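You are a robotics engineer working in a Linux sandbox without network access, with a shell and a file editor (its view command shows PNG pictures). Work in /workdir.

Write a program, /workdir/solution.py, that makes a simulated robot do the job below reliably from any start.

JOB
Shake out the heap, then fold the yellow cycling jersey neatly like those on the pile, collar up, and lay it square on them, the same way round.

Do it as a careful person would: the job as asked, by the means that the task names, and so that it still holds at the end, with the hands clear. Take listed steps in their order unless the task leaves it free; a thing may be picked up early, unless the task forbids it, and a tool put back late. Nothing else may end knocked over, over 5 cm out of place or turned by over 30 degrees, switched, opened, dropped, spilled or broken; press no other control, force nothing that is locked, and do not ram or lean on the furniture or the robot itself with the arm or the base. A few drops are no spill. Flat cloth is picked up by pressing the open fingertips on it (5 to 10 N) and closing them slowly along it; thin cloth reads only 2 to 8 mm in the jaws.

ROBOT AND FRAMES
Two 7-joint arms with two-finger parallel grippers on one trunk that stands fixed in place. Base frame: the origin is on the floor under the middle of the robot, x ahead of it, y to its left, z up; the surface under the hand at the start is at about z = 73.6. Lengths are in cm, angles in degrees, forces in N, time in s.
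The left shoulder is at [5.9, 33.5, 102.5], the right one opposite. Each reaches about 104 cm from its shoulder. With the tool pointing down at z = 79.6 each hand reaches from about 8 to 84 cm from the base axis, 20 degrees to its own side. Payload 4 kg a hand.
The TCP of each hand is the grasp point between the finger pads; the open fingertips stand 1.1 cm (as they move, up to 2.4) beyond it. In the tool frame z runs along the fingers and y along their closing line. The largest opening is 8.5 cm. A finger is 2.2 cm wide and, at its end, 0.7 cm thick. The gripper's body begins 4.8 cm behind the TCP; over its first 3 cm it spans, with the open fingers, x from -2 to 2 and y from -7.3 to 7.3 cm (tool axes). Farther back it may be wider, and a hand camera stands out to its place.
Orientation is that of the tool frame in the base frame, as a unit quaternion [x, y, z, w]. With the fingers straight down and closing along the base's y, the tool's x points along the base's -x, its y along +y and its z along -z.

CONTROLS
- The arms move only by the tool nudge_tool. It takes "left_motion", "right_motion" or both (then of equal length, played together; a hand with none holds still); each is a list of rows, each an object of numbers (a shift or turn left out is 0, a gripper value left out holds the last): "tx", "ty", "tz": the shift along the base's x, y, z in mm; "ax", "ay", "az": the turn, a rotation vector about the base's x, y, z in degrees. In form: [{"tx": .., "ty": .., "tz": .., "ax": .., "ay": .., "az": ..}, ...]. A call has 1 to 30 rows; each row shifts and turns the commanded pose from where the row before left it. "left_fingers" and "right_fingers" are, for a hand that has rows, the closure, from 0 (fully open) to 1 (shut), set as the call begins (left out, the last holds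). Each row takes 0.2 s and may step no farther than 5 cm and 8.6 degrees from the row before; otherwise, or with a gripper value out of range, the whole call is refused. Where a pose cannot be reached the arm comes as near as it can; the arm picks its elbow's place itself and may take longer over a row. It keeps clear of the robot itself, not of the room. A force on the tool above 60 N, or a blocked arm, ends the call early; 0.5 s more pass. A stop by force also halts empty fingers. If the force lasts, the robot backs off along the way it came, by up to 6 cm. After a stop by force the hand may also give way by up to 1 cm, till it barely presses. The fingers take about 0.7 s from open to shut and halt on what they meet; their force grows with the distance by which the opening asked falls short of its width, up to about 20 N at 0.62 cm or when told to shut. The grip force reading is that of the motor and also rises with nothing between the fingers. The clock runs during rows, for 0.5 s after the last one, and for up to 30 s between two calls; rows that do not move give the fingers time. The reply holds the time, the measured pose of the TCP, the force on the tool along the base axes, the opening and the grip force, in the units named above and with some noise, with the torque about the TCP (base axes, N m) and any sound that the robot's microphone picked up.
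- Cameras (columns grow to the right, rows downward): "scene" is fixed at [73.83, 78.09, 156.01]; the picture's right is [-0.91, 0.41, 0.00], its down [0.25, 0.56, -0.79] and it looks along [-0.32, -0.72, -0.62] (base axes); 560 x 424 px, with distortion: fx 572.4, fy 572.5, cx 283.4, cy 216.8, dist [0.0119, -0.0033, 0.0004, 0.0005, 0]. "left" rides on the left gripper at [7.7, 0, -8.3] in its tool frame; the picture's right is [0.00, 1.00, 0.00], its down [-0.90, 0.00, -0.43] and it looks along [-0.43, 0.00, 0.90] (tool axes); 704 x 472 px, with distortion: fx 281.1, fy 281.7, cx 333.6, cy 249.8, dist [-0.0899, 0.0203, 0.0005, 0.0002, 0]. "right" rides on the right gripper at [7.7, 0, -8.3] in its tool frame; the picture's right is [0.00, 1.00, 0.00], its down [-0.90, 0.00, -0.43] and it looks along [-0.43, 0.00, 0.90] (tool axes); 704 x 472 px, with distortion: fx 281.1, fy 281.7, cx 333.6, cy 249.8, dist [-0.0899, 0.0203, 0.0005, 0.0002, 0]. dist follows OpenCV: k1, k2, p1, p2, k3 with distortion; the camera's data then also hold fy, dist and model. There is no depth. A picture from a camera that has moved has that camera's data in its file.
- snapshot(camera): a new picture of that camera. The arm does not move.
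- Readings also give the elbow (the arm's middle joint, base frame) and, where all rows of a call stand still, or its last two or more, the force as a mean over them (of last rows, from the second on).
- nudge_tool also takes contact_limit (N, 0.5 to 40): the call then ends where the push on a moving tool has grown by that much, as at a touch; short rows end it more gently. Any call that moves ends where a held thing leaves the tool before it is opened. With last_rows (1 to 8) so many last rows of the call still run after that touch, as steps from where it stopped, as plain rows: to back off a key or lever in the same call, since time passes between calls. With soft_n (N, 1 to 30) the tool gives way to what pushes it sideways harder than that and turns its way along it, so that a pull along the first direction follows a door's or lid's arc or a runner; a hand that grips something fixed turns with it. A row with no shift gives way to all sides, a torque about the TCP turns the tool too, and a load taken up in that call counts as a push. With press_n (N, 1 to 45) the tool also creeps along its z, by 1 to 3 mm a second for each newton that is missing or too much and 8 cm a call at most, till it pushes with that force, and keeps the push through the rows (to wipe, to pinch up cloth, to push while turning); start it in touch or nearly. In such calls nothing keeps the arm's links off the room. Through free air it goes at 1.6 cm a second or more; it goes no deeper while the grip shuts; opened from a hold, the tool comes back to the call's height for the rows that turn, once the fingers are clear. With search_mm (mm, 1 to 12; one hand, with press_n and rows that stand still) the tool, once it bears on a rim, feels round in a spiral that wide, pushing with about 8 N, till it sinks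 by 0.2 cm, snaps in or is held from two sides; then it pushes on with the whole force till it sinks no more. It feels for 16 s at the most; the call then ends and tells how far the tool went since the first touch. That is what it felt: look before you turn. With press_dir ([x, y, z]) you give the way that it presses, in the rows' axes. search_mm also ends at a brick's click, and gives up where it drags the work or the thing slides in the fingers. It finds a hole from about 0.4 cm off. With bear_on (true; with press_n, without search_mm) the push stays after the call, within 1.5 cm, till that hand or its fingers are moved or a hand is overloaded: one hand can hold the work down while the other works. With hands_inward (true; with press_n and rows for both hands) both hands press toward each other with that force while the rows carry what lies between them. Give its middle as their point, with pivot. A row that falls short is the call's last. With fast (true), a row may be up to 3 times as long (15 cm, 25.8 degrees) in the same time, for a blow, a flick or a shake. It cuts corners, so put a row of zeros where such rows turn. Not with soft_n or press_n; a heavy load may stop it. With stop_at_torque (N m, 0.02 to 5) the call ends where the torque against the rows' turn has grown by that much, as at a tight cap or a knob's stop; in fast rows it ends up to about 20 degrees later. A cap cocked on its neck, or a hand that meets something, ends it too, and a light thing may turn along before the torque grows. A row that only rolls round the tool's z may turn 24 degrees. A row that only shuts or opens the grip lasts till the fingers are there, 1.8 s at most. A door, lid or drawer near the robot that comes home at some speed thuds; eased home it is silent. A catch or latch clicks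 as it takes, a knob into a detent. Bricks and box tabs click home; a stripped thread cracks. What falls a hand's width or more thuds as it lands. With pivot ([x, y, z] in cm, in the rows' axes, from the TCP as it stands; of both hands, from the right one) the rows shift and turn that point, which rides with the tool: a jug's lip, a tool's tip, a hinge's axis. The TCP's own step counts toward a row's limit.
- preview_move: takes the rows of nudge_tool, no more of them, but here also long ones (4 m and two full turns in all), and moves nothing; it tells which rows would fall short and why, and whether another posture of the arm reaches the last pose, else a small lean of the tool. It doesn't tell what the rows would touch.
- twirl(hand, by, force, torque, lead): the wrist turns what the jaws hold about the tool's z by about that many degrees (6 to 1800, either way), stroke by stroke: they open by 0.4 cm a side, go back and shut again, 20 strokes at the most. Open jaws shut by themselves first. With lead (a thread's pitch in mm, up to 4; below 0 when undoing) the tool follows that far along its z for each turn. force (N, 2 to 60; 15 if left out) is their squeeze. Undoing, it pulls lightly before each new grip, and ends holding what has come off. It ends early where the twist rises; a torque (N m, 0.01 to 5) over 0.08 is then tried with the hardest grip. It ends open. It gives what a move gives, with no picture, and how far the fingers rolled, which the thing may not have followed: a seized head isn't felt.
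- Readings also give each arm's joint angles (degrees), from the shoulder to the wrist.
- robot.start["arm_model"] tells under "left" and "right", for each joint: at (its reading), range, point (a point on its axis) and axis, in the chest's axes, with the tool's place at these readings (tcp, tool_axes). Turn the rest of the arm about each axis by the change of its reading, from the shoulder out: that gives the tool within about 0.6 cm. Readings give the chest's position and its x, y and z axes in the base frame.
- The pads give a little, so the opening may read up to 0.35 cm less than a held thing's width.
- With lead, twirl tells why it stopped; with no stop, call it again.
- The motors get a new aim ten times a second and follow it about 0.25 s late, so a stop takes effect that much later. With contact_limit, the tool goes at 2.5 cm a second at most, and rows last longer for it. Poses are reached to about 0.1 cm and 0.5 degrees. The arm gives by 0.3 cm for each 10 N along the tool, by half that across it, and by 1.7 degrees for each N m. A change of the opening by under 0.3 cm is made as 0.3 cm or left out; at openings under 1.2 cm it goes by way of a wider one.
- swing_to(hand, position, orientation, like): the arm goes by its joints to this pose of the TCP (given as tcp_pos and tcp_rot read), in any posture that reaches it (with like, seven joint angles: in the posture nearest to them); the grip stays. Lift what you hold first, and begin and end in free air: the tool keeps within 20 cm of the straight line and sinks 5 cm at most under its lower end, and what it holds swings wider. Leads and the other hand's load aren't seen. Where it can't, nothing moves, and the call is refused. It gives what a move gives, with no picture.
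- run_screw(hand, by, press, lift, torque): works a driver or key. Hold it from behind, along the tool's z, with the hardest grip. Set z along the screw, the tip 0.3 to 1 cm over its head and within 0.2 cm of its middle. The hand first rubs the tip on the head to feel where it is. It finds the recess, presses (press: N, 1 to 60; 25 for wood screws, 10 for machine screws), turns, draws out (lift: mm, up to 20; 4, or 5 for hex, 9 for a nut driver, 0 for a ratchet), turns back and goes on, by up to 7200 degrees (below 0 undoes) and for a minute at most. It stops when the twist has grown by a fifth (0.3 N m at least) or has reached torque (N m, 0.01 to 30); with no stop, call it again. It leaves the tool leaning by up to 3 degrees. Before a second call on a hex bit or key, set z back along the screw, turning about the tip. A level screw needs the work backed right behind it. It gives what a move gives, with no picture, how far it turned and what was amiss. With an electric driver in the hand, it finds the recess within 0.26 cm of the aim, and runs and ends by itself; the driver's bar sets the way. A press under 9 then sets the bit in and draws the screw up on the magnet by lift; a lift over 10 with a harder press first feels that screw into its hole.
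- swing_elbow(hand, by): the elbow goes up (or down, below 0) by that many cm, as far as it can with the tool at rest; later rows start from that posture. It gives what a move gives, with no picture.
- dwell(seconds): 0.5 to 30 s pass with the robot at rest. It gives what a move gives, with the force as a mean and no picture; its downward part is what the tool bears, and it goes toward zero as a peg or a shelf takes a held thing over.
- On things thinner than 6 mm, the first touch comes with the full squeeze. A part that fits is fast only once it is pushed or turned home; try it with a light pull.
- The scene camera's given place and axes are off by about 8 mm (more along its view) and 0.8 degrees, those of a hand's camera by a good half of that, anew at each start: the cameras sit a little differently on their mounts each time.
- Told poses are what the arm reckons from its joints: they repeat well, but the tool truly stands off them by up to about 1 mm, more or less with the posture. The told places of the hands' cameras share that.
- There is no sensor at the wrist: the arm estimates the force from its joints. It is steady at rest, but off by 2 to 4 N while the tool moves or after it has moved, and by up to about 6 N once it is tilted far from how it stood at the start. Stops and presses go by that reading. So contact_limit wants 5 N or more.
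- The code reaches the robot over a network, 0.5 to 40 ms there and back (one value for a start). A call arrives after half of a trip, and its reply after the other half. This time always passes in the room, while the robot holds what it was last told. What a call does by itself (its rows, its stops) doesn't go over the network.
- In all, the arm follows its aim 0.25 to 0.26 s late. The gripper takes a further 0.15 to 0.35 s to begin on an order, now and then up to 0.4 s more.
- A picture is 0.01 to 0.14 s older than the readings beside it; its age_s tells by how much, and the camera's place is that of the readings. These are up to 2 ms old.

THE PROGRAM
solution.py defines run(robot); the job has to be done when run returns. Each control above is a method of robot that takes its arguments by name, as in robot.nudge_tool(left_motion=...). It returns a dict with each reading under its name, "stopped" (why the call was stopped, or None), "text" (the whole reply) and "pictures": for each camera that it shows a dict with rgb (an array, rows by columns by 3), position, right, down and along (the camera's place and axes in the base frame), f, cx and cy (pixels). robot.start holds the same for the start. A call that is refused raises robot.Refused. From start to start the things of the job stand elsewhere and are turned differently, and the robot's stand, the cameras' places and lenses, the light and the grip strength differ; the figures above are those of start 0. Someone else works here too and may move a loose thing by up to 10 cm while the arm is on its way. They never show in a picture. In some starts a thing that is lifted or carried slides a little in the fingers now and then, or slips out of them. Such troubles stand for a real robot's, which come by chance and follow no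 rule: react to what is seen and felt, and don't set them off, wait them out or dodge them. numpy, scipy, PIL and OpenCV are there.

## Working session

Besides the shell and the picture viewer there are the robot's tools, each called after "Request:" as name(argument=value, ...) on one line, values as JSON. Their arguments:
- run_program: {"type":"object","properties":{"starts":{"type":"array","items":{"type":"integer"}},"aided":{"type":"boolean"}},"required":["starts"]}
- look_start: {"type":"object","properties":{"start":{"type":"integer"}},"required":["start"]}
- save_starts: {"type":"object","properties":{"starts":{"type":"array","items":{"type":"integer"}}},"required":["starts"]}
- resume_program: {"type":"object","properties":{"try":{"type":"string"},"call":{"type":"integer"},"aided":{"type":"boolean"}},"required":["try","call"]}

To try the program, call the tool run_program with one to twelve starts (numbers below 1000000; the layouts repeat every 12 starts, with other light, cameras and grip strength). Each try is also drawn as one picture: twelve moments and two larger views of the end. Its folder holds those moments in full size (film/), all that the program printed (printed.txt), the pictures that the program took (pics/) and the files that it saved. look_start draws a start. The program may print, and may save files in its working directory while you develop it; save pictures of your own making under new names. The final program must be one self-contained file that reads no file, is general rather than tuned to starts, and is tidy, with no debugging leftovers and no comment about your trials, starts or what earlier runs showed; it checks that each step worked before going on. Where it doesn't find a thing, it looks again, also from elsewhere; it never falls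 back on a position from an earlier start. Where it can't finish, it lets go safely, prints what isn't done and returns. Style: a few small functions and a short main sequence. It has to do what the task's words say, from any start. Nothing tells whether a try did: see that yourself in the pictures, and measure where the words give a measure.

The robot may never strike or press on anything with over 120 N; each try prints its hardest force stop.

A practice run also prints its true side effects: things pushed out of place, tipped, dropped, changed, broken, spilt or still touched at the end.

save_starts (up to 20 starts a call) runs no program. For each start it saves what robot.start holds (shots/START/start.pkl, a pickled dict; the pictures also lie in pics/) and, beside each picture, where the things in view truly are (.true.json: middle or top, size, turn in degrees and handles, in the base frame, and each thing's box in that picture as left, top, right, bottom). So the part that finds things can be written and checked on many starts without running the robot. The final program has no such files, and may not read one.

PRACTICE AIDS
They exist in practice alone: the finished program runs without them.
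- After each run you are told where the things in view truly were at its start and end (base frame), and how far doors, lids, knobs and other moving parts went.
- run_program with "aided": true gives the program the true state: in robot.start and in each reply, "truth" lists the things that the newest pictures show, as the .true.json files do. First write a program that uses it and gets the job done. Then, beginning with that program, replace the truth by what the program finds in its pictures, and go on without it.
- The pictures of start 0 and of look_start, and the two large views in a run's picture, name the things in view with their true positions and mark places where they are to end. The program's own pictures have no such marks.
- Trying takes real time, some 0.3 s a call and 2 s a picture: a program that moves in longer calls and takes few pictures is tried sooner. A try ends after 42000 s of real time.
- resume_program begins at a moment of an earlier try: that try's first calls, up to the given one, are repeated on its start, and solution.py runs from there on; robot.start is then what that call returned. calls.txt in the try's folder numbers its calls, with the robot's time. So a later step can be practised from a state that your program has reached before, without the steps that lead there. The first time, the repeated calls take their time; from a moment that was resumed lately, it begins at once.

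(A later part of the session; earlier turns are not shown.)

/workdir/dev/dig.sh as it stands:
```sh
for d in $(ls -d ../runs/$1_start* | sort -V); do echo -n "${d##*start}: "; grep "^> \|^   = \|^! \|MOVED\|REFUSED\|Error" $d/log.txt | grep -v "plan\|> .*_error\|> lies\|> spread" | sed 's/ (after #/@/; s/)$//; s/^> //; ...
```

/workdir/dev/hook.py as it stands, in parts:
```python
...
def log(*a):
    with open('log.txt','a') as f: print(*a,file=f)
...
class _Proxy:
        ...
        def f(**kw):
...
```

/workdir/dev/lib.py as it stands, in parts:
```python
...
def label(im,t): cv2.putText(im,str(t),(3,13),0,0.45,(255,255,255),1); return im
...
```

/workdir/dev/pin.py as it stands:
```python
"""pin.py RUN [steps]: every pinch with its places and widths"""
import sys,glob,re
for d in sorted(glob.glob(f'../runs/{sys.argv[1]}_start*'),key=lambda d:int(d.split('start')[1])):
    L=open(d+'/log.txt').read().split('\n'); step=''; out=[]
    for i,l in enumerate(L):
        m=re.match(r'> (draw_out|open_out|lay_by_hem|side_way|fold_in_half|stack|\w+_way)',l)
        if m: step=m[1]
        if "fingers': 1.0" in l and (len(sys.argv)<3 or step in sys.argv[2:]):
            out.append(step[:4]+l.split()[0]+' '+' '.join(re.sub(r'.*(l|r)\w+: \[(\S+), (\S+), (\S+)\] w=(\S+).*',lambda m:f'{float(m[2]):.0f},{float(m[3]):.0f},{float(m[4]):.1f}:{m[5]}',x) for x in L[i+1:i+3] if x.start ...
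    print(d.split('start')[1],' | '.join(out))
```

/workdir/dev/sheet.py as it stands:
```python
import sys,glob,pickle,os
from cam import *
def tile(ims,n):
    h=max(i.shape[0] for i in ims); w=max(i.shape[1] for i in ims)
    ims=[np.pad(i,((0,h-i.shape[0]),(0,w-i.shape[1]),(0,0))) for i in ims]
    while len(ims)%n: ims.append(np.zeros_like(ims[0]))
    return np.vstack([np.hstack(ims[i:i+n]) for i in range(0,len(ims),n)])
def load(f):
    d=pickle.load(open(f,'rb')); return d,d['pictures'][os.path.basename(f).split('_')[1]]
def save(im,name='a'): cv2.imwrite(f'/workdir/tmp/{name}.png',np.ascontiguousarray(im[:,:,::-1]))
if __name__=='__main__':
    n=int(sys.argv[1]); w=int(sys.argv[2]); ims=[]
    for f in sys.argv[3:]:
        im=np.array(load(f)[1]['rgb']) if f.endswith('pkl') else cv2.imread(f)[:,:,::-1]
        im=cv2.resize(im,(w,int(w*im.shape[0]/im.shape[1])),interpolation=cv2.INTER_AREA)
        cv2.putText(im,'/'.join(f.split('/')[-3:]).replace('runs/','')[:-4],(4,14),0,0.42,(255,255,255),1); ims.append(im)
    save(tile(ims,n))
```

Request:
run_program(starts=[0,3,4,5,6,8,12,15,16,17,18,20], aided=true)

```text
start 0: the program ran to its end; ended at 307 s after 130 calls; force stops 0; side effects: none; picture: runs/015_start0/film.png
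truly, at the start (base frame, cm): yellow cycling jersey middle [53.4, 10.8, 77.1], its own corners (two of the hem, then the upper outer ends) [[54.0, 4.4, 73.7], [50.9, 10.6, 73.7], [57.4, 20.7, 73.7], [57.8, 12.1, 73.7]], the middle of its top edge [55.9, 11.8, 81.2], 17% lying open; folded yellow jersey middle [50.5, -21.5, 76.7], turned -86.0 degrees; folded yellow jersey middle [51.4, -20.9, 74.6], turned -89.0 degrees
truly, at the end (base frame, cm): yellow cycling jersey middle [49.7, 15.2, 74.2], its own corners (two of the hem, then the upper outer ends) [[74.6, 22.5, 75.4], [75.3, 2.5, 74.5], [40.7, 1.8, 73.7], [37.6, 19.6, 74.7]], the middle of its top edge [28.3, 18.2, 73.8], 68% lying open
Setback: a side is not folded straight
Not done: the jersey does not lie neatly folded on the pile; every attempt had a setback

start 3: the program ran to its end; ended at 340 s after 150 calls; force stops 0; side effects: none; picture: runs/015_start3/film.png
truly, at the start (base frame, cm): yellow cycling jersey middle [62.7, 18.5, 77.7], its own corners (two of the hem, then the upper outer ends) [[66.5, 13.2, 74.4], [60.7, 17.1, 74.4], [61.2, 29.0, 74.4], [65.9, 21.8, 74.3]], the middle of its top edge [64.4, 20.6, 81.8], 17% lying open; folded yellow jersey middle [48.0, -8.3, 77.3], turned -94.0 degrees; folded yellow jersey middle [48.9, -8.3, 75.2], turned -96.0 degrees
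truly, at the end (base frame, cm): yellow cycling jersey middle [56.6, 28.1, 75.2], its own corners (two of the hem, then the upper outer ends) [[80.4, 38.3, 75.5], [80.3, 25.4, 75.7], [48.1, 20.8, 76.1], [44.9, 30.1, 75.1]], the middle of its top edge [36.2, 30.2, 74.5], 52% lying open
Setback: a side is not folded straight
Not done: the jersey does not lie neatly folded on the pile; every attempt had a setback

start 4: the program ran to its end; ended at 419 s after 196 calls; force stops 0; side effects: none; picture: runs/015_start4/film.png
truly, at the start (base frame, cm): yellow cycling jersey middle [58.0, 5.3, 76.9], its own corners (two of the hem, then the upper outer ends) [[62.9, 1.0, 73.5], [56.4, 3.4, 73.5], [54.3, 15.2, 73.5], [60.4, 9.2, 73.4]], the middle of its top edge [59.3, 7.7, 81.0], 17% lying open; folded yellow jersey middle [54.5, -20.7, 76.5], turned -89.0 degrees; folded yellow jersey middle [55.4, -20.8, 74.4], turned -91.0 degrees
truly, at the end (base frame, cm): yellow cycling jersey middle [46.8, 19.8, 74.1], its own corners (two of the hem, then the upper outer ends) [[70.9, 28.1, 74.4], [72.1, 18.9, 74.4], [36.0, 15.5, 77.0], [33.1, 23.4, 76.1]], the middle of its top edge [26.1, 14.5, 73.5], 52% lying open
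Setback: the folded jersey is not neat
Not done: the jersey does not lie neatly folded on the pile; every attempt had a setback

start 5: the program ran to its end; ended at 530 s after 268 calls; force stops 0; side effects: none; picture: runs/015_start5/film.png
truly, at the start (base frame, cm): yellow cycling jersey middle [53.8, 15.2, 78.2], its own corners (two of the hem, then the upper outer ends) [[58.3, 10.5, 74.8], [52.0, 13.5, 74.8], [50.9, 25.4, 74.8], [56.5, 18.8, 74.8]], the middle of its top edge [55.3, 17.5, 82.3], 17% lying open; folded yellow jersey middle [48.3, -15.5, 77.8], turned -98.0 degrees; folded yellow jersey middle [49.3, -15.9, 75.7], turned -100.0 degrees
truly, at the end (base frame, cm): yellow cycling jersey middle [47.4, -16.5, 80.4], its own corners (two of the hem, then the upper outer ends) [[60.7, -12.2, 79.9], [54.1, -20.3, 79.7], [50.7, -27.0, 78.8], [42.7, -7.4, 81.1]], the middle of its top edge [55.5, -9.4, 80.6], 26% lying open; folded yellow jersey middle [48.3, -15.5, 77.8], turned -98.0 degrees; folded yellow jersey middle [49.3, -15.9, 75.7], turned -100.0 degrees
The jersey is folded and lies on the pile.

start 6: the program ran to its end; ended at 339 s after 159 calls; force stops 0; side effects: none; picture: runs/015_start6/film.png
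truly, at the start (base frame, cm): yellow cycling jersey middle [55.8, 7.5, 77.2], its own corners (two of the hem, then the upper outer ends) [[56.9, 1.1, 73.8], [53.4, 7.1, 73.8], [59.1, 17.7, 73.8], [60.1, 9.1, 73.8]], the middle of its top edge [58.3, 8.6, 81.3], 17% lying open; folded yellow jersey middle [54.1, -21.9, 76.8], turned -107.0 degrees; folded yellow jersey middle [55.0, -22.4, 74.7], turned -109.0 degrees
truly, at the end (base frame, cm): yellow cycling jersey middle [57.0, 16.5, 74.5], its own corners (two of the hem, then the upper outer ends) [[83.3, 20.4, 75.4], [79.8, 9.2, 75.6], [48.0, 5.5, 76.4], [47.4, 22.9, 74.7]], the middle of its top edge [36.1, 20.5, 73.9], 56% lying open
Setback: a side is not folded straight
Not done: the jersey does not lie neatly folded on the pile; every attempt had a setback

start 8: the program ran to its end; ended at 386 s after 165 calls; force stops 0; side effects: none; picture: runs/015_start8/film.png
truly, at the start (base frame, cm): yellow cycling jersey middle [55.3, 1.6, 76.5], its own corners (two of the hem, then the upper outer ends) [[59.4, -3.4, 73.2], [53.4, 0.1, 73.2], [53.1, 12.0, 73.2], [58.2, 5.1, 73.1]], the middle of its top edge [56.8, 3.8, 80.6], 17% lying open; folded yellow jersey middle [43.0, -25.5, 76.1], turned -94.0 degrees; folded yellow jersey middle [44.0, -25.0, 74.0], turned -97.0 degrees
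truly, at the end (base frame, cm): yellow cycling jersey middle [48.1, 12.0, 74.4], its own corners (two of the hem, then the upper outer ends) [[50.2, 41.8, 73.9], [52.3, 20.7, 73.2], [41.4, -3.6, 73.5], [54.2, 16.9, 73.1]], the middle of its top edge [43.5, -4.8, 73.2], 31% lying open
Setback: the jersey would not lie flat
Not done: the jersey does not lie neatly folded on the pile; every attempt had a setback

start 12: the program ran to its end; ended at 326 s after 149 calls; force stops 0; side effects: none; picture: runs/015_start12/film.png
truly, at the start (base frame, cm): yellow cycling jersey middle [53.4, 10.8, 77.1], its own corners (two of the hem, then the upper outer ends) [[54.0, 4.3, 73.7], [50.9, 10.6, 73.7], [57.4, 20.7, 73.7], [57.8, 12.1, 73.7]], the middle of its top edge [55.9, 11.7, 81.2], 17% lying open; folded yellow jersey middle [50.5, -21.5, 76.7], turned -86.0 degrees; folded yellow jersey middle [51.4, -20.9, 74.6], turned -89.0 degrees
truly, at the end (base frame, cm): yellow cycling jersey middle [49.2, 15.9, 74.5], its own corners (two of the hem, then the upper outer ends) [[73.5, 25.3, 76.2], [73.0, 12.4, 74.9], [41.5, 7.9, 76.5], [39.1, 19.0, 74.5]], the middle of its top edge [28.1, 16.7, 73.8], 52% lying open
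Setback: a side is not folded straight
Not done: the jersey does not lie neatly folded on the pile; every attempt had a setback

start 15: the program ran to its end; ended at 315 s after 122 calls; force stops 0; side effects: none; picture: runs/015_start15/film.png
truly, at the start (base frame, cm): yellow cycling jersey middle [62.7, 18.5, 77.7], its own corners (two of the hem, then the upper outer ends) [[66.5, 13.2, 74.4], [60.7, 17.1, 74.4], [61.2, 29.0, 74.4], [65.9, 21.8, 74.3]], the middle of its top edge [64.4, 20.6, 81.8], 17% lying open; folded yellow jersey middle [48.0, -8.3, 77.3], turned -94.0 degrees; folded yellow jersey middle [48.9, -8.3, 75.2], turned -96.0 degrees
truly, at the end (base frame, cm): yellow cycling jersey middle [55.2, 29.6, 77.6], its own corners (two of the hem, then the upper outer ends) [[53.8, 34.5, 84.9], [54.4, 32.5, 82.4], [61.5, 34.8, 76.1], [62.6, 25.6, 75.3]], the middle of its top edge [58.5, 38.3, 75.5], 16% lying open
Setback: the jaws are empty
Not done: the jersey does not lie neatly folded on the pile; every attempt had a setback

start 16: the program ran to its end; ended at 334 s after 153 calls; force stops 0; side effects: none; picture: runs/015_start16/film.png
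truly, at the start (base frame, cm): yellow cycling jersey middle [58.0, 5.3, 76.9], its own corners (two of the hem, then the upper outer ends) [[62.9, 1.0, 73.5], [56.4, 3.4, 73.5], [54.3, 15.2, 73.5], [60.4, 9.2, 73.4]], the middle of its top edge [59.3, 7.7, 81.0], 17% lying open; folded yellow jersey middle [54.5, -20.7, 76.5], turned -89.0 degrees; folded yellow jersey middle [55.4, -20.8, 74.4], turned -91.0 degrees
truly, at the end (base frame, cm): yellow cycling jersey middle [49.5, 17.2, 74.2], its own corners (two of the hem, then the upper outer ends) [[74.3, 27.5, 74.8], [73.4, 13.1, 74.5], [41.3, 4.6, 75.8], [37.2, 20.5, 76.4]], the middle of its top edge [28.3, 15.9, 73.6], 59% lying open
Setback: a side is not folded straight
Not done: the jersey does not lie neatly folded on the pile; every attempt had a setback

start 17: the program ran to its end; ended at 332 s after 148 calls; force stops 0; side effects: none; picture: runs/015_start17/film.png
truly, at the start (base frame, cm): yellow cycling jersey middle [53.8, 15.2, 78.2], its own corners (two of the hem, then the upper outer ends) [[58.3, 10.5, 74.8], [52.0, 13.5, 74.8], [50.9, 25.4, 74.8], [56.5, 18.8, 74.8]], the middle of its top edge [55.3, 17.5, 82.3], 17% lying open; folded yellow jersey middle [48.3, -15.5, 77.8], turned -98.0 degrees; folded yellow jersey middle [49.3, -15.9, 75.7], turned -100.0 degrees
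truly, at the end (base frame, cm): yellow cycling jersey middle [51.8, 22.6, 75.6], its own corners (two of the hem, then the upper outer ends) [[76.9, 31.0, 77.6], [74.9, 19.7, 77.0], [43.5, 12.4, 77.1], [42.4, 27.4, 75.6]], the middle of its top edge [30.7, 24.0, 74.9], 51% lying open
Setback: a side is not folded straight
Not done: the jersey does not lie neatly folded on the pile; every attempt had a setback

start 18: the program ran to its end; ended at 527 s after 265 calls; force stops 0; side effects: none; picture: runs/015_start18/film.png
truly, at the start (base frame, cm): yellow cycling jersey middle [55.8, 7.5, 77.2], its own corners (two of the hem, then the upper outer ends) [[56.9, 1.1, 73.8], [53.4, 7.1, 73.8], [59.1, 17.7, 73.8], [60.1, 9.1, 73.8]], the middle of its top edge [58.3, 8.6, 81.3], 17% lying open; folded yellow jersey middle [54.1, -21.9, 76.8], turned -107.0 degrees; folded yellow jersey middle [55.0, -22.4, 74.7], turned -109.0 degrees
truly, at the end (base frame, cm): yellow cycling jersey middle [50.2, -22.4, 78.5], its own corners (two of the hem, then the upper outer ends) [[41.6, -28.3, 75.4], [57.6, -32.8, 79.6], [48.9, -29.7, 79.0], [55.6, -11.7, 77.9]], the middle of its top edge [63.1, -24.7, 78.3], 34% lying open; folded yellow jersey middle [54.1, -21.9, 76.8], turned -107.0 degrees; folded yellow jersey middle [55.0, -22.4, 74.7], turned -109.0 degrees
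The jersey is folded and lies on the pile.

start 20: the program ran to its end; ended at 522 s after 271 calls; force stops 0; side effects: none; picture: runs/015_start20/film.png
truly, at the start (base frame, cm): yellow cycling jersey middle [55.3, 1.6, 76.5], its own corners (two of the hem, then the upper outer ends) [[59.4, -3.4, 73.2], [53.4, 0.1, 73.2], [53.1, 12.0, 73.2], [58.2, 5.1, 73.1]], the middle of its top edge [56.8, 3.8, 80.6], 17% lying open; folded yellow jersey middle [43.0, -25.5, 76.1], turned -94.0 degrees; folded yellow jersey middle [44.0, -25.0, 74.0], turned -97.0 degrees
truly, at the end (base frame, cm): yellow cycling jersey middle [42.3, -25.6, 78.4], its own corners (two of the hem, then the upper outer ends) [[55.3, -20.8, 78.5], [52.7, -32.0, 78.3], [39.4, -34.7, 78.2], [42.3, -14.7, 78.4]], the middle of its top edge [53.0, -25.9, 77.8], 29% lying open; folded yellow jersey middle [43.0, -25.5, 76.1], turned -94.0 degrees; folded yellow jersey middle [44.0, -25.0, 74.0], turned -97.0 degrees
The jersey is folded and lies on the pile.
```

```bash
cd /workdir/dev; bash dig.sh 015 | sed 's/pull_taut@[0-9]* //g'; grep -h VAR ../runs/015_start{0,3,4,5,6,8,12,15,16,17,18,20}/log.txt | sed "s/.*'taut'/taut/; s/'stack.*//"; SL=1,9 K=0.75 C=1 python3 looks.py 015
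```

```text
0: draw_out@32 open_out@48 open_out@67 =0.0 lay_by_hem@87 =1.0 side_way@105 =4.3 put_down@125   #130 [2184s
3: draw_out@32 open_out@48 open_out@67 =0.0 lay_by_hem@87 =1.0 side_way@104 =3.3 side_way@125 =6.8 put_down@145   #150 [2276s
4: draw_out@32 open_out@48 open_out@67 =0.0 lay_by_hem@87 =1.0 side_way@109 =1.0 side_way@128 =2.6 fold_in_half@148 =[22.5  1.1  inf] !'the folded jersey is not neat' put_down@191   #196 [2624s
5: draw_out@32 open_out@48 open_out@67 =0.0 lay_by_hem@86 =1.0 side_way@103 =2.8 side_way@123 =2.2 fold_in_half@143 =[1.5 1.4 2.8] stack@163 stack_way@163 left_behind@179 =[0. 0.] =[0.8 1.1 1.9] stack_way@190 left_behind@206 =[0. 0.] =[0.7 1.1 2. ] stack_way@217 left_behind@233 =[0. 0.] =[3.  2.2]   #267 [3314s
6: draw_out@32 open_out@48 open_out@68 =0.0 lay_by_hem@87 =1.0 side_way@104 =1.6 side_way@124 MOVED side_way@134 =5.1 put_down@154   #159 [2306s
8: draw_out@35 open_out@51 open_out@71 =0.0 lay_by_hem@90 draw_out@107 open_out@124 draw_out@144 !'the jersey would not lie flat' put_down@160   #165 [2882s
12: draw_out@32 open_out@48 open_out@68 =0.0 lay_by_hem@87 =1.0 side_way@104 =2.7 side_way@124 =5.8 put_down@144   #149 [2299s
15: draw_out@32 open_out@48 draw_out@68 open_out@84 open_out@104 !'the jaws are empty' !'the jaws are empty' put_down@115   #122 [2291s
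16: draw_out@32 open_out@48 open_out@67 =0.0 lay_by_hem@86 =1.0 side_way@108 =1.8 side_way@128 =5.1 put_down@148   #153 [2165s
17: draw_out@32 open_out@48 open_out@67 =0.0 lay_by_hem@86 =1.0 side_way@103 =2.6 side_way@123 =5.6 put_down@143   #148 [2169s
18: draw_out@32 open_out@48 open_out@68 =0.0 lay_by_hem@87 =1.0 side_way@104 =1.0 side_way@123 =1.3 fold_in_half@143 =[1.4 0.9 1. ] stack@163 stack_way@163 left_behind@178 =[0. 0.] =[1.9 0.6 1.5] stack_way@188 left_behind@204 =[0. 0.] =[2.8 0.9 0.8] stack_way@214 left_behind@230 =[0. 0.] =[2.9 1.7]   #264 [3285s
20: draw_out@35 open_out@51 open_out@70 =0.0 lay_by_hem@89 =1.0 side_way@106 =1.4 side_way@126 =1.0 fold_in_half@146 =[0.6 0.5 0.4] stack@169 stack_way@169 left_behind@185 =[0. 0.] =[0.8 0.4 0.6] stack_way@195 left_behind@210 =[0. 0.] =[0.9 0.4 0.8] stack_way@220 left_behind@236 =[0. 0.] =[1.  0.5]   #270 [3380s
taut: (5, 1.5), 'sleeve': ((0.3, 1.8, 1.25, 1.5, 0), (0.3, 1.8, 1.25, 1.5, 0)), 'half': (3.6, 3.8, 1.7, 0), 
taut: (5, 2.5), 'sleeve': ((1.4, 1.0, 1.25, 0.1, 0), (0.3, 1.8, 1.25, 1.5, 0)), 'half': (4, 4.4, 2.2, 0), 
taut: (5, 1.5), 'sleeve': ((0.6, 1.8, 0.7, 1.5, 1), (0.3, 1.8, 1.25, 1.5, 0)), 'half': (4.2, 3.2, 1.9, 8), 
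taut: (5, 2.5), 'sleeve': ((0.3, 1.8, 1.25, 1.5, 0), (0.3, 1.8, 0.7, 1.5, 0)), 'half': (4, 4.4, 2.2, 0), 
taut: (5, 1.5), 'sleeve': ((1.4, 1.0, 1.25, 0.1, 0), (0.3, 1.8, 0.7, 1.5, 0)), 'half': (4.2, 3.2, 1.9, 8), 
taut: (5, 2.5), 'sleeve': ((0.6, 1.8, 0.7, 1.5, 1), (0.3, 1.8, 0.7, 1.5, 0)), 'half': (3.6, 3.8, 1.7, 0), 
taut: (5, 1.5), 'sleeve': ((1.4, 1.0, 1.25, 0.1, 0), (0.3, 1.8, 1.25, 1.5, 0)), 'half': (4.2, 3.2, 1.9, 8), 
taut: (5, 2.5), 'sleeve': ((0.6, 1.8, 0.7, 1.5, 1), (0.3, 1.8, 1.25, 1.5, 0)), 'half': (3.6, 3.8, 1.7, 0), 
taut: (5, 1.5), 'sleeve': ((0.3, 1.8, 1.25, 1.5, 0), (0.3, 1.8, 1.25, 1.5, 0)), 'half': (4, 4.4, 2.2, 0), 
taut: (5, 2.5), 'sleeve': ((1.4, 1.0, 1.25, 0.1, 0), (0.3, 1.8, 0.7, 1.5, 0)), 'half': (3.6, 3.8, 1.7, 0), 
taut: (5, 1.5), 'sleeve': ((0.6, 1.8, 0.7, 1.5, 1), (0.3, 1.8, 0.7, 1.5, 0)), 'half': (4, 4.4, 2.2, 0), 
taut: (5, 2.5), 'sleeve': ((0.3, 1.8, 1.25, 1.5, 0), (0.3, 1.8, 0.7, 1.5, 0)), 'half': (4.2, 3.2, 1.9, 8), 
```

View /workdir/tmp/a.png

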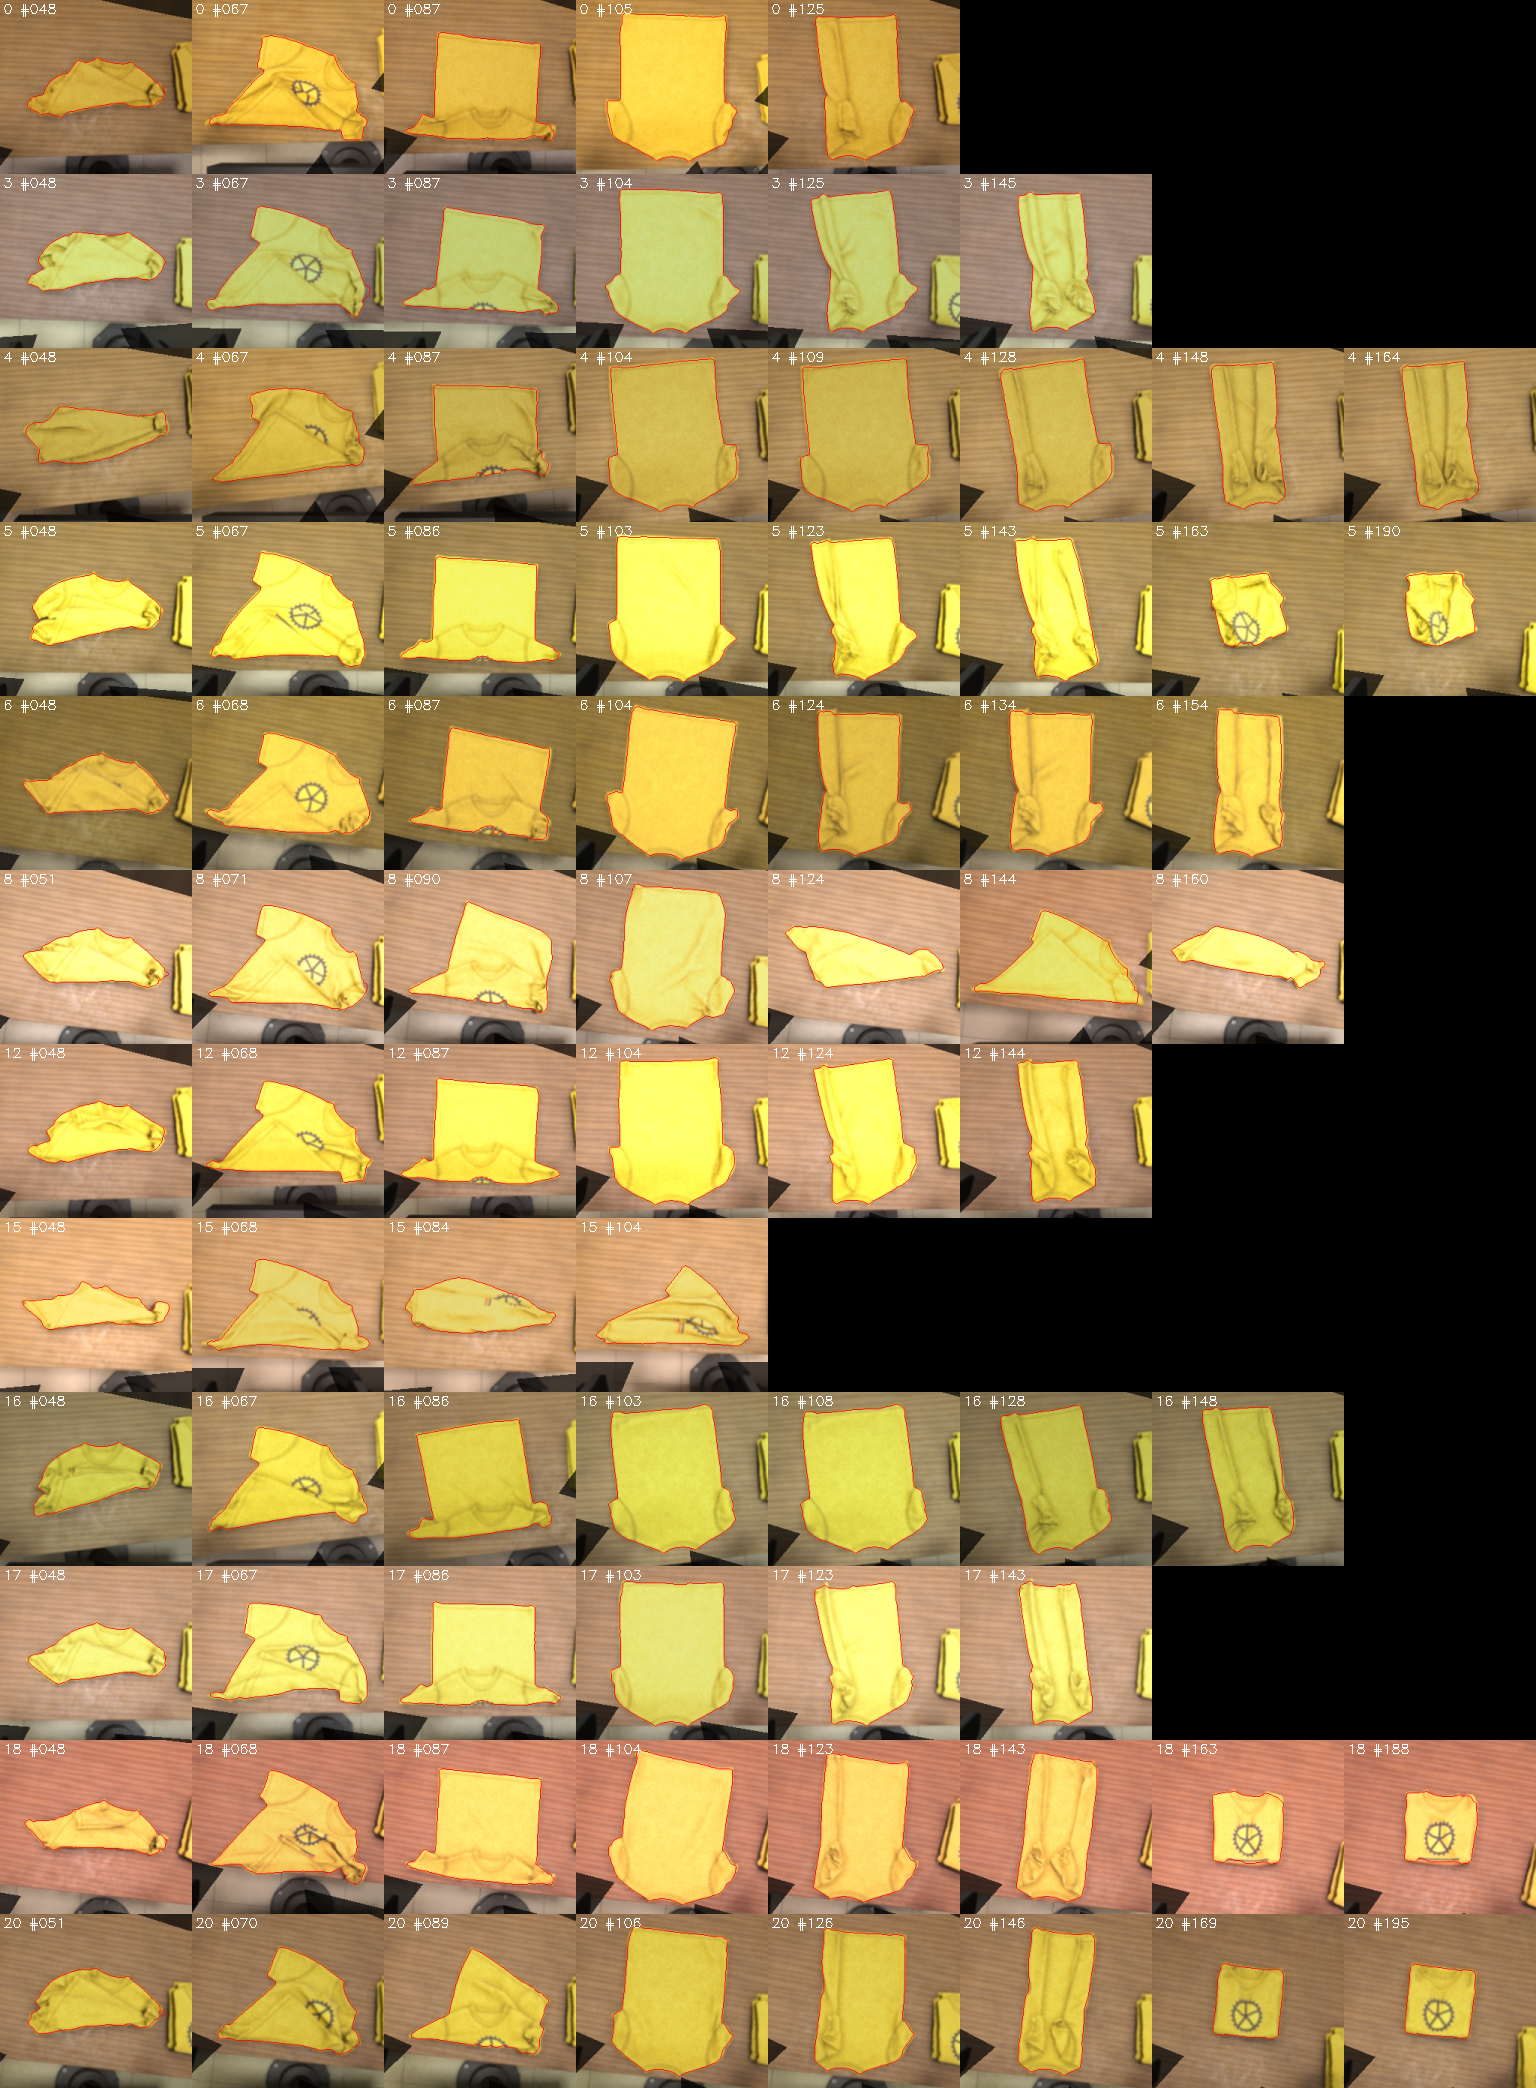

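```bash
cd /workdir/dev; cat > taut.py <<'E'
import sys,glob,re,numpy as np
for d in sorted(glob.glob(f'../runs/{sys.argv[1]}_start*'),key=lambda d:int(d.split('start')[1])):
    L=open(d+'/log.txt').read().split('\n'); out=[]
    def P(l): m=re.match(r' +(\w+): (\[.*?\]) w=(\S+) F=(\[.*?\])',l); return m[1],np.array(eval(m[2])),float(m[3]),np.array(eval(m[4]))
    for i,l in enumerate(L):
        if l.startswith('> pull_taut'):
            a,b,c=P(L[i-2]),P(L[i-1]),P(L[i+2]); e,f=P(L[i+4]),P(L[i+5]); o=b if c[0]==a[0] else a; n=np.linalg.norm
            out.append(f"{n(a[1]-b[1]):.1f}->{n(c[1]-o[1]):.1f} {'STOP' if 'STOP' in L[i+1] else 'free'} {c[0][0]} Fy={c[3][1]} then {e[3][1]},{f[3][1]} w {a[2]},{b[2]}->{e[2]},{f[2]}")
    print(d.split('start')[1],' | '.join(out))
E
python3 taut.py 015; python3 pin.py 015 side_way fold_in_half stack stack_way; sed -n '/fold_in_half/,$p' ../runs/015_start4/log.txt | grep -v "snap\|^> plan" | cut -c1-140 | sed -n '1,22p;48,72p'; grep -B3 -A3 MOVED ../runs/015_start6/log.txt | cut -c1-200
```

```text
0 41.5->49.0 STOP l Fy=-3.5 then -1.2,1.0 w 0.61,0.88->0.57,0.88 | 40.9->46.2 STOP l Fy=-4.3 then -2.5,0.8 w 0.4,0.71->0.4,0.71
3 41.7->51.3 STOP l Fy=-2.3 then 1.4,0.1 w 0.4,0.63->0.4,0.63 | 44.6->50.6 STOP l Fy=-1.5 then 0.4,0.0 w 0.4,0.67->0.4,0.67
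4 43.1->47.6 STOP l Fy=-6.8 then -2.2,2.7 w 0.55,0.72->0.55,0.72 | 39.3->44.9 STOP l Fy=-5.9 then -3.7,2.8 w 0.43,0.65->0.43,0.65
5 39.8->49.7 free l Fy=0.9 then 3.5,1.5 w 0.63,0.59->0.63,0.55 | 45.2->51.1 STOP l Fy=-0.8 then 3.5,-0.4 w 0.41,0.59->0.41,0.59
6 40.9->47.0 STOP l Fy=-2.3 then -0.9,1.3 w 0.44,0.8->0.44,0.76 | 39.8->45.0 STOP l Fy=-1.8 then -0.3,-0.6 w 0.44,0.68->0.44,0.68
8 40.5->45.4 STOP l Fy=-3.5 then -1.8,-2.4 w 0.35,0.64->0.35,0.61 | 39.9->43.7 STOP l Fy=-1.0 then -1.2,-2.2 w 0.35,0.75->0.35,0.75 | 48.9->56.7 STOP r Fy=1.4 then -2.3,0.9 w 0.49,0.72->0.49,0.72
12 41.6->51.6 free l Fy=-4.8 then -1.9,-2.7 w 0.44,0.59->0.44,0.59 | 41.9->51.6 free l Fy=-5.6 then -3.8,0.1 w 0.48,0.59->0.48,0.59
15 44.3->53.1 STOP l Fy=-0.5 then 0.7,-0.8 w 0.39,0.65->0.39,0.65 | 45.4->47.9 STOP l Fy=-3.3 then 0.3,-0.5 w 0.6,0.44->0.6,0.44 | 35.2->40.4 STOP l Fy=-0.4 then 0.5,0.1 w 0.75,0.52->0.75,0.0
16 40.9->50.9 free l Fy=-3.4 then -0.2,2.2 w 0.48,0.41->0.48,0.41 | 42.0->47.0 STOP l Fy=-4.2 then -2.8,3.1 w 0.36,0.41->0.36,0.41
17 41.1->51.1 free l Fy=-0.3 then 0.0,-4.9 w 0.53,0.4->0.53,0.4 | 45.0->53.1 STOP l Fy=-3.0 then 0.4,-3.1 w 0.33,0.55->0.33,0.33
18 43.7->53.0 STOP l Fy=-5.1 then -2.8,4.4 w 0.4,0.76->0.4,0.76 | 42.3->48.9 STOP l Fy=-6.1 then -2.6,2.4 w 0.4,0.52->0.4,0.52
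20 36.4->42.7 STOP l Fy=-4.7 then -1.2,-1.4 w 0.35,0.73->0.35,0.73 | 36.6->41.6 STOP l Fy=-3.1 then -1.9,-1.4 w 0.38,0.84->0.38,0.84
0 side#113 74,34,76.2:0.36 40,38,76.1:0.32
3 side#113 80,47,77.0:0.32 48,49,76.9:0.48 | side#133 80,16,77.0:0.23 51,9,77.0:0.32
4 side#117 72,38,75.9:0.29 38,38,76.0:0.24 | side#136 76,6,76.0:0.24 44,-2,76.1:0.32 | fold#157 29,27,76.0:0.0 30,9,75.9:0.2 | fold#173 27,27,75.9:0.24 30,9,76.0:0.36
5 side#111 75,42,77.3:0.22 42,43,77.4:0.41 | side#131 76,11,77.5:0.33 47,5,77.7:0.33 | fold#151 34,28,77.7:0.41 36,11,77.6:0.44 | stac#172 72,32,77.7:0.67 74,21,77.8:0.96 | stac#199 74,31,77.5:0.52 75,17,77.7:0.78 | stac#226 73,31,77.4:0.52 74,17,77.8:0.89
6 side#112 83,32,76.4:0.4 51,39,76.8:0.36 | side#142 79,2,76.4:0.36 48,-1,76.5:0.36
8 
12 side#112 73,34,76.2:0.32 40,36,76.5:0.48 | side#132 74,4,76.3:0.32 43,-3,76.3:0.27
15 
16 side#117 71,38,75.9:0.24 37,38,76.3:0.28 | side#136 74,8,76.0:0.24 45,-1,76.2:0.36
17 side#111 75,40,77.4:0.25 43,42,77.8:0.45 | side#131 76,10,77.5:0.28 46,4,77.6:0.35
18 side#112 84,30,76.5:0.23 50,39,76.4:0.23 | side#131 78,0,76.6:0.23 46,-2,76.4:0.43 | fold#151 40,29,76.5:0.59 38,11,76.5:0.43 | stac#171 79,26,76.8:0.79 78,7,76.6:0.88 | stac#197 80,24,76.7:1.12 78,10,76.5:1.12 | stac#223 80,28,76.5:0.59 79,6,76.6:0.79
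20 side#114 77,25,75.8:0.28 45,31,76.1:0.45 | side#135 41,-8,75.8:0.32 73,-5,75.8:0.24 | fold#156 32,24,75.7:0.24 31,6,75.7:0.35 | stac#178 73,19,76.0:0.63 71,1,75.9:0.59 | stac#203 74,19,76.1:0.56 72,1,76.0:0.56 | stac#229 72,19,75.7:0.66 70,2,75.6:0.77
> fold_in_half (after #148)
   cost 128 {'left': [29.3, 25.8], 'right': [30.3, 9.2]}
  #149 [2364s t=336.4] swing_to {'hand': 'left'}  
      left: [28.85, 28.91, 87.83] w=8.52 F=[5.0, -3.4, -1.8] q=[-46, 36, 4, 139, -50, 61, -174]
  #150 [2366s t=339.2] swing_to {'hand': 'right'}  
      right: [30.04, 7.22, 87.8] w=8.52 F=[0.8, 1.8, -1.2] q=[63, 30, -1, 101, 10, 45, 25]
  #151 [2367s t=339.9] nudge_tool {'left_motion': 1, 'right_motion': 1}  
      left: [28.86, 26.95, 87.83] w=8.52 F=[4.4, -2.3, 0.1] q=[-44, 36, 3, 141, -53, 59, -172] 
      right: [29.97, 9.18, 87.96] w=8.52 F=[0.0, 1.2, -0.8] q=[64, 31, -2, 98, 10, 47, 24]
  #154 [2375s t=342.2] nudge_tool {'left_motion': 5, 'right_motion': 5, 'left_fingers': 0.5058823529411764, 'right_fingers': 0.5058823529411
      left: [28.84, 26.95, 76.68] w=4.15 F=[4.6, -0.3, -0.3] q=[-48, 59, -1, 139, -67, 45, -150] 
      right: [30.01, 9.15, 76.73] w=4.24 F=[0.8, 2.0, 0.9] q=[65, 43, 1, 104, 13, 30, 20]
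  #155 [2386s t=343.5] nudge_tool {'left_motion': 4, 'right_motion': 4, 'press_n': 8.0}  
      left: [28.88, 26.95, 75.89] w=4.2 F=[5.3, -0.3, 8.1] q=[-48, 61, -1, 139, -68, 45, -149] 
      right: [30.0, 9.13, 75.88] w=4.28 F=[-0.2, 0.3, 4.8] q=[65, 44, 1, 104, 13, 29, 19]
  #156 [2399s t=344.8] nudge_tool {'left_motion': 4, 'right_motion': 4, 'press_n': 8.0}  
      left: [28.87, 26.94, 75.88] w=4.2 F=[5.3, -0.5, 8.3] q=[-48, 61, -1, 139, -68, 45, -149] 
      right: [30.01, 9.13, 75.86] w=4.28 F=[-0.7, -0.8, 9.0] q=[65, 44, 0, 103, 13, 29, 20]
  #157 [2419s t=346.7] nudge_tool {'left_motion': 1, 'right_motion': 1, 'press_n': 8.0, 'left_fingers': 1.0, 'right_fingers': 1.0}  
      left: [28.93, 26.86, 75.95] w=0.0 F=[2.2, -0.9, 9.9] q=[-48, 61, -1, 139, -68, 45, -149] 
      right: [30.28, 9.28, 75.93] w=0.2 F=[2.0, 1.6, 7.4] q=[65, 44, 1, 104, 14, 29, 19]
  #158 [2441s t=349.0] nudge_tool {'left_motion': 1, 'right_motion': 1, 'left_fingers': 0.47058823529411764, 'right_fingers': 0.470588235294
      right: [30.13, 8.87, 75.87] w=4.28 F=[-0.9, -0.1, 9.6] q=[64, 44, 0, 104, 14, 29, 21]
  #172 [2505s t=382.7] nudge_tool {'left_motion': 4, 'right_motion': 4, 'press_n': 8.0}  
      left: [26.85, 26.73, 75.86] w=4.24 F=[4.8, 0.6, 7.9] q=[-44, 60, 0, 136, -59, 46, -154] 
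      right: [30.18, 8.86, 75.88] w=4.24 F=[-0.3, 1.0, 7.1] q=[64, 44, 0, 104, 13, 29, 22]
  #173 [2544s t=385.4] nudge_tool {'left_motion': 1, 'right_motion': 1, 'press_n': 8.0, 'left_fingers': 1.0, 'right_fingers': 1.0}  
      left: [26.93, 26.66, 75.89] w=0.24 F=[2.9, -0.6, 10.2] q=[-44, 60, 0, 136, -59, 46, -153] 
      right: [30.36, 9.03, 76.05] w=0.36 F=[1.1, 1.3, 7.4] q=[64, 43, 0, 104, 14, 29, 21]
  #174 [2585s t=388.5] nudge_tool {'left_motion': 19, 'right_motion': 19}  
      left: [33.26, 27.72, 83.98] w=0.24 F=[1.5, -4.1, 0.8] q=[29, 58, 80, 130, -61, 96, -175] 
      right: [37.23, 9.48, 84.5] w=0.36 F=[0.2, 1.9, -1.6] q=[42, 46, -14, 78, 3, 63, 44]
  #177 peek ([[70.9, 28.1, 74.4], [72.1, 18.9, 74.4], [40.2, 17.3, 77.6], [36.9, 24.1, 76.9]], [35.7, 16.6, 83.8], 0.42, 84.9)
  #178 [2597s t=389.7] nudge_tool {'left_motion': 1, 'right_motion': 1, 'left_fingers': 0.7058823529411764, 'right_fingers': 0.7058823529411
      left: [33.26, 27.72, 83.97] w=2.52 F=[0.8, -2.9, 0.8] q=[29, 58, 80, 130, -61, 96, -175] 
      right: [37.25, 9.45, 84.49] w=2.44 F=[1.0, 0.9, -1.8] q=[42, 46, -14, 78, 3, 63, 44]
  #179 [2601s t=390.4] nudge_tool {'left_motion': 3, 'right_motion': 3}  
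      left: [33.46, 27.74, 83.98] w=2.52 F=[0.0, -2.7, -2.5] q=[29, 58, 80, 129, -61, 96, -176] 
      right: [38.53, 9.56, 84.49] w=2.44 F=[0.8, 1.2, 0.3] q=[41, 47, -14, 75, 3, 65, 45]
  #180 [2602s t=391.1] nudge_tool {'left_motion': 3, 'right_motion': 3}  
      left: [33.82, 29.83, 87.32] w=2.52 F=[2.0, -2.0, -1.7] q=[28, 57, 87, 126, -56, 102, -175] 
      right: [38.58, 9.62, 84.95] w=2.44 F=[0.7, 1.4, 0.9] q=[41, 47, -14, 75, 3, 65, 45]
  #181 [2603s t=392.6] nudge_tool {'left_motion': 1, 'right_motion': 1, 'left_fingers': 0.0, 'right_fingers': 0.0}  
      left: [33.81, 29.84, 87.31] w=8.52 F=[2.1, -2.3, -1.9] q=[28, 57, 87, 126, -56, 102, -175] 
      right: [38.57, 9.61, 84.94] w=8.52 F=[0.7, 1.4, 0.8] q=[41, 47, -14, 75, 3, 65, 45]
  #182 [2603s t=394.1] nudge_tool {'left_motion': 1, 'right_motion': 1}  
      left: [33.92, 31.84, 87.33] w=8.52 F=[1.4, -1.9, -2.3] q=[24, 57, 86, 124, -55, 102, -174] 
      left: [79.14, 1.4, 88.19] w=8.52 F=[0.0, 1.1, -0.6] q=[28, 62, 2, 39, 12, 58, -34] 
      right: [48.17, -1.79, 87.97] w=8.52 F=[-1.6, 1.1, -0.3] q=[39, 36, 1, 89, 3, 52, -39]
  #128 snap left ([[82.4, 22.4, 75.4], [80.9, 0.5, 74.2], [47.7, 4.0, 73.8], [47.2, 23.0, 74.7]], [35.9, 21.2, 73.9], 0.68, 78.4)
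MOVED
  #129 [2132s t=292.2] nudge_tool {'left_motion': 1, 'right_motion': 1, 'left_fingers': 0.0, 'right_fingers': 0.0}  
      left: [79.13, 1.39, 88.16] w=8.52 F=[-0.8, 1.2, -0.3] q=[28, 62, 2, 39, 12, 57, -34] 
      right: [48.16, -1.8, 87.97] w=8.52 F=[-1.1, 0.0, -0.5] q=[38, 36, 1, 89, 3, 51, -39]
```

```bash
cd /workdir/dev; grep -h VAR ../runs/015_start{5,18,20}/log.txt | sed "s/.*'stack//"; cat > pk2.py <<'E'
"""pk2.py RUN first last starts: hand-camera peeks cropped round the jaws"""
from lib import *
ims=[]; a,b=int(sys.argv[2]),int(sys.argv[3]); k=float(os.environ.get('K',1))
for s in sys.argv[4:]:
    for i in range(a,b+1):
        for cam in ('left','right'):
            fs=sorted(glob.glob(f'../runs/{sys.argv[1]}_start{s}/peek*{cam}*'))
            im=cv2.imread(fs[i])[100:380,190:490,::-1] if i<len(fs) else np.zeros((280,300,3),np.uint8)
            ims.append(label(cv2.resize(im,None,fx=k,fy=k,interpolation=cv2.INTER_AREA),f'{s} {i} {cam[0]}'))
save(tile(ims,int(os.environ.get('C',4))))
E
K=0.85 C=8 python3 pk2.py 015 3 8 5 18 20
```

```text
': [(7.5, 0.6, 4.0, 0, 0), (4.5, 0.5, 2.8, 6, 0), (6, 0.8, 3.8, 10, 0), (4, 1.0, 3.8, 16, 1.5)], 'trials': 2}
': [(6, 0.8, 3.8, 10, 0), (7.5, 0.6, 4.0, 0, 0), (4, 1.0, 3.8, 16, 1.5), (4.5, 0.5, 2.8, 6, 0)], 'trials': 2}
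': [(4, 1.0, 3.8, 16, 1.5), (4.5, 0.5, 2.8, 6, 0), (5, 1.0, 3.8, 28, 1.5), (6, 0.8, 3.8, 10, 0)], 'trials': 2}
```

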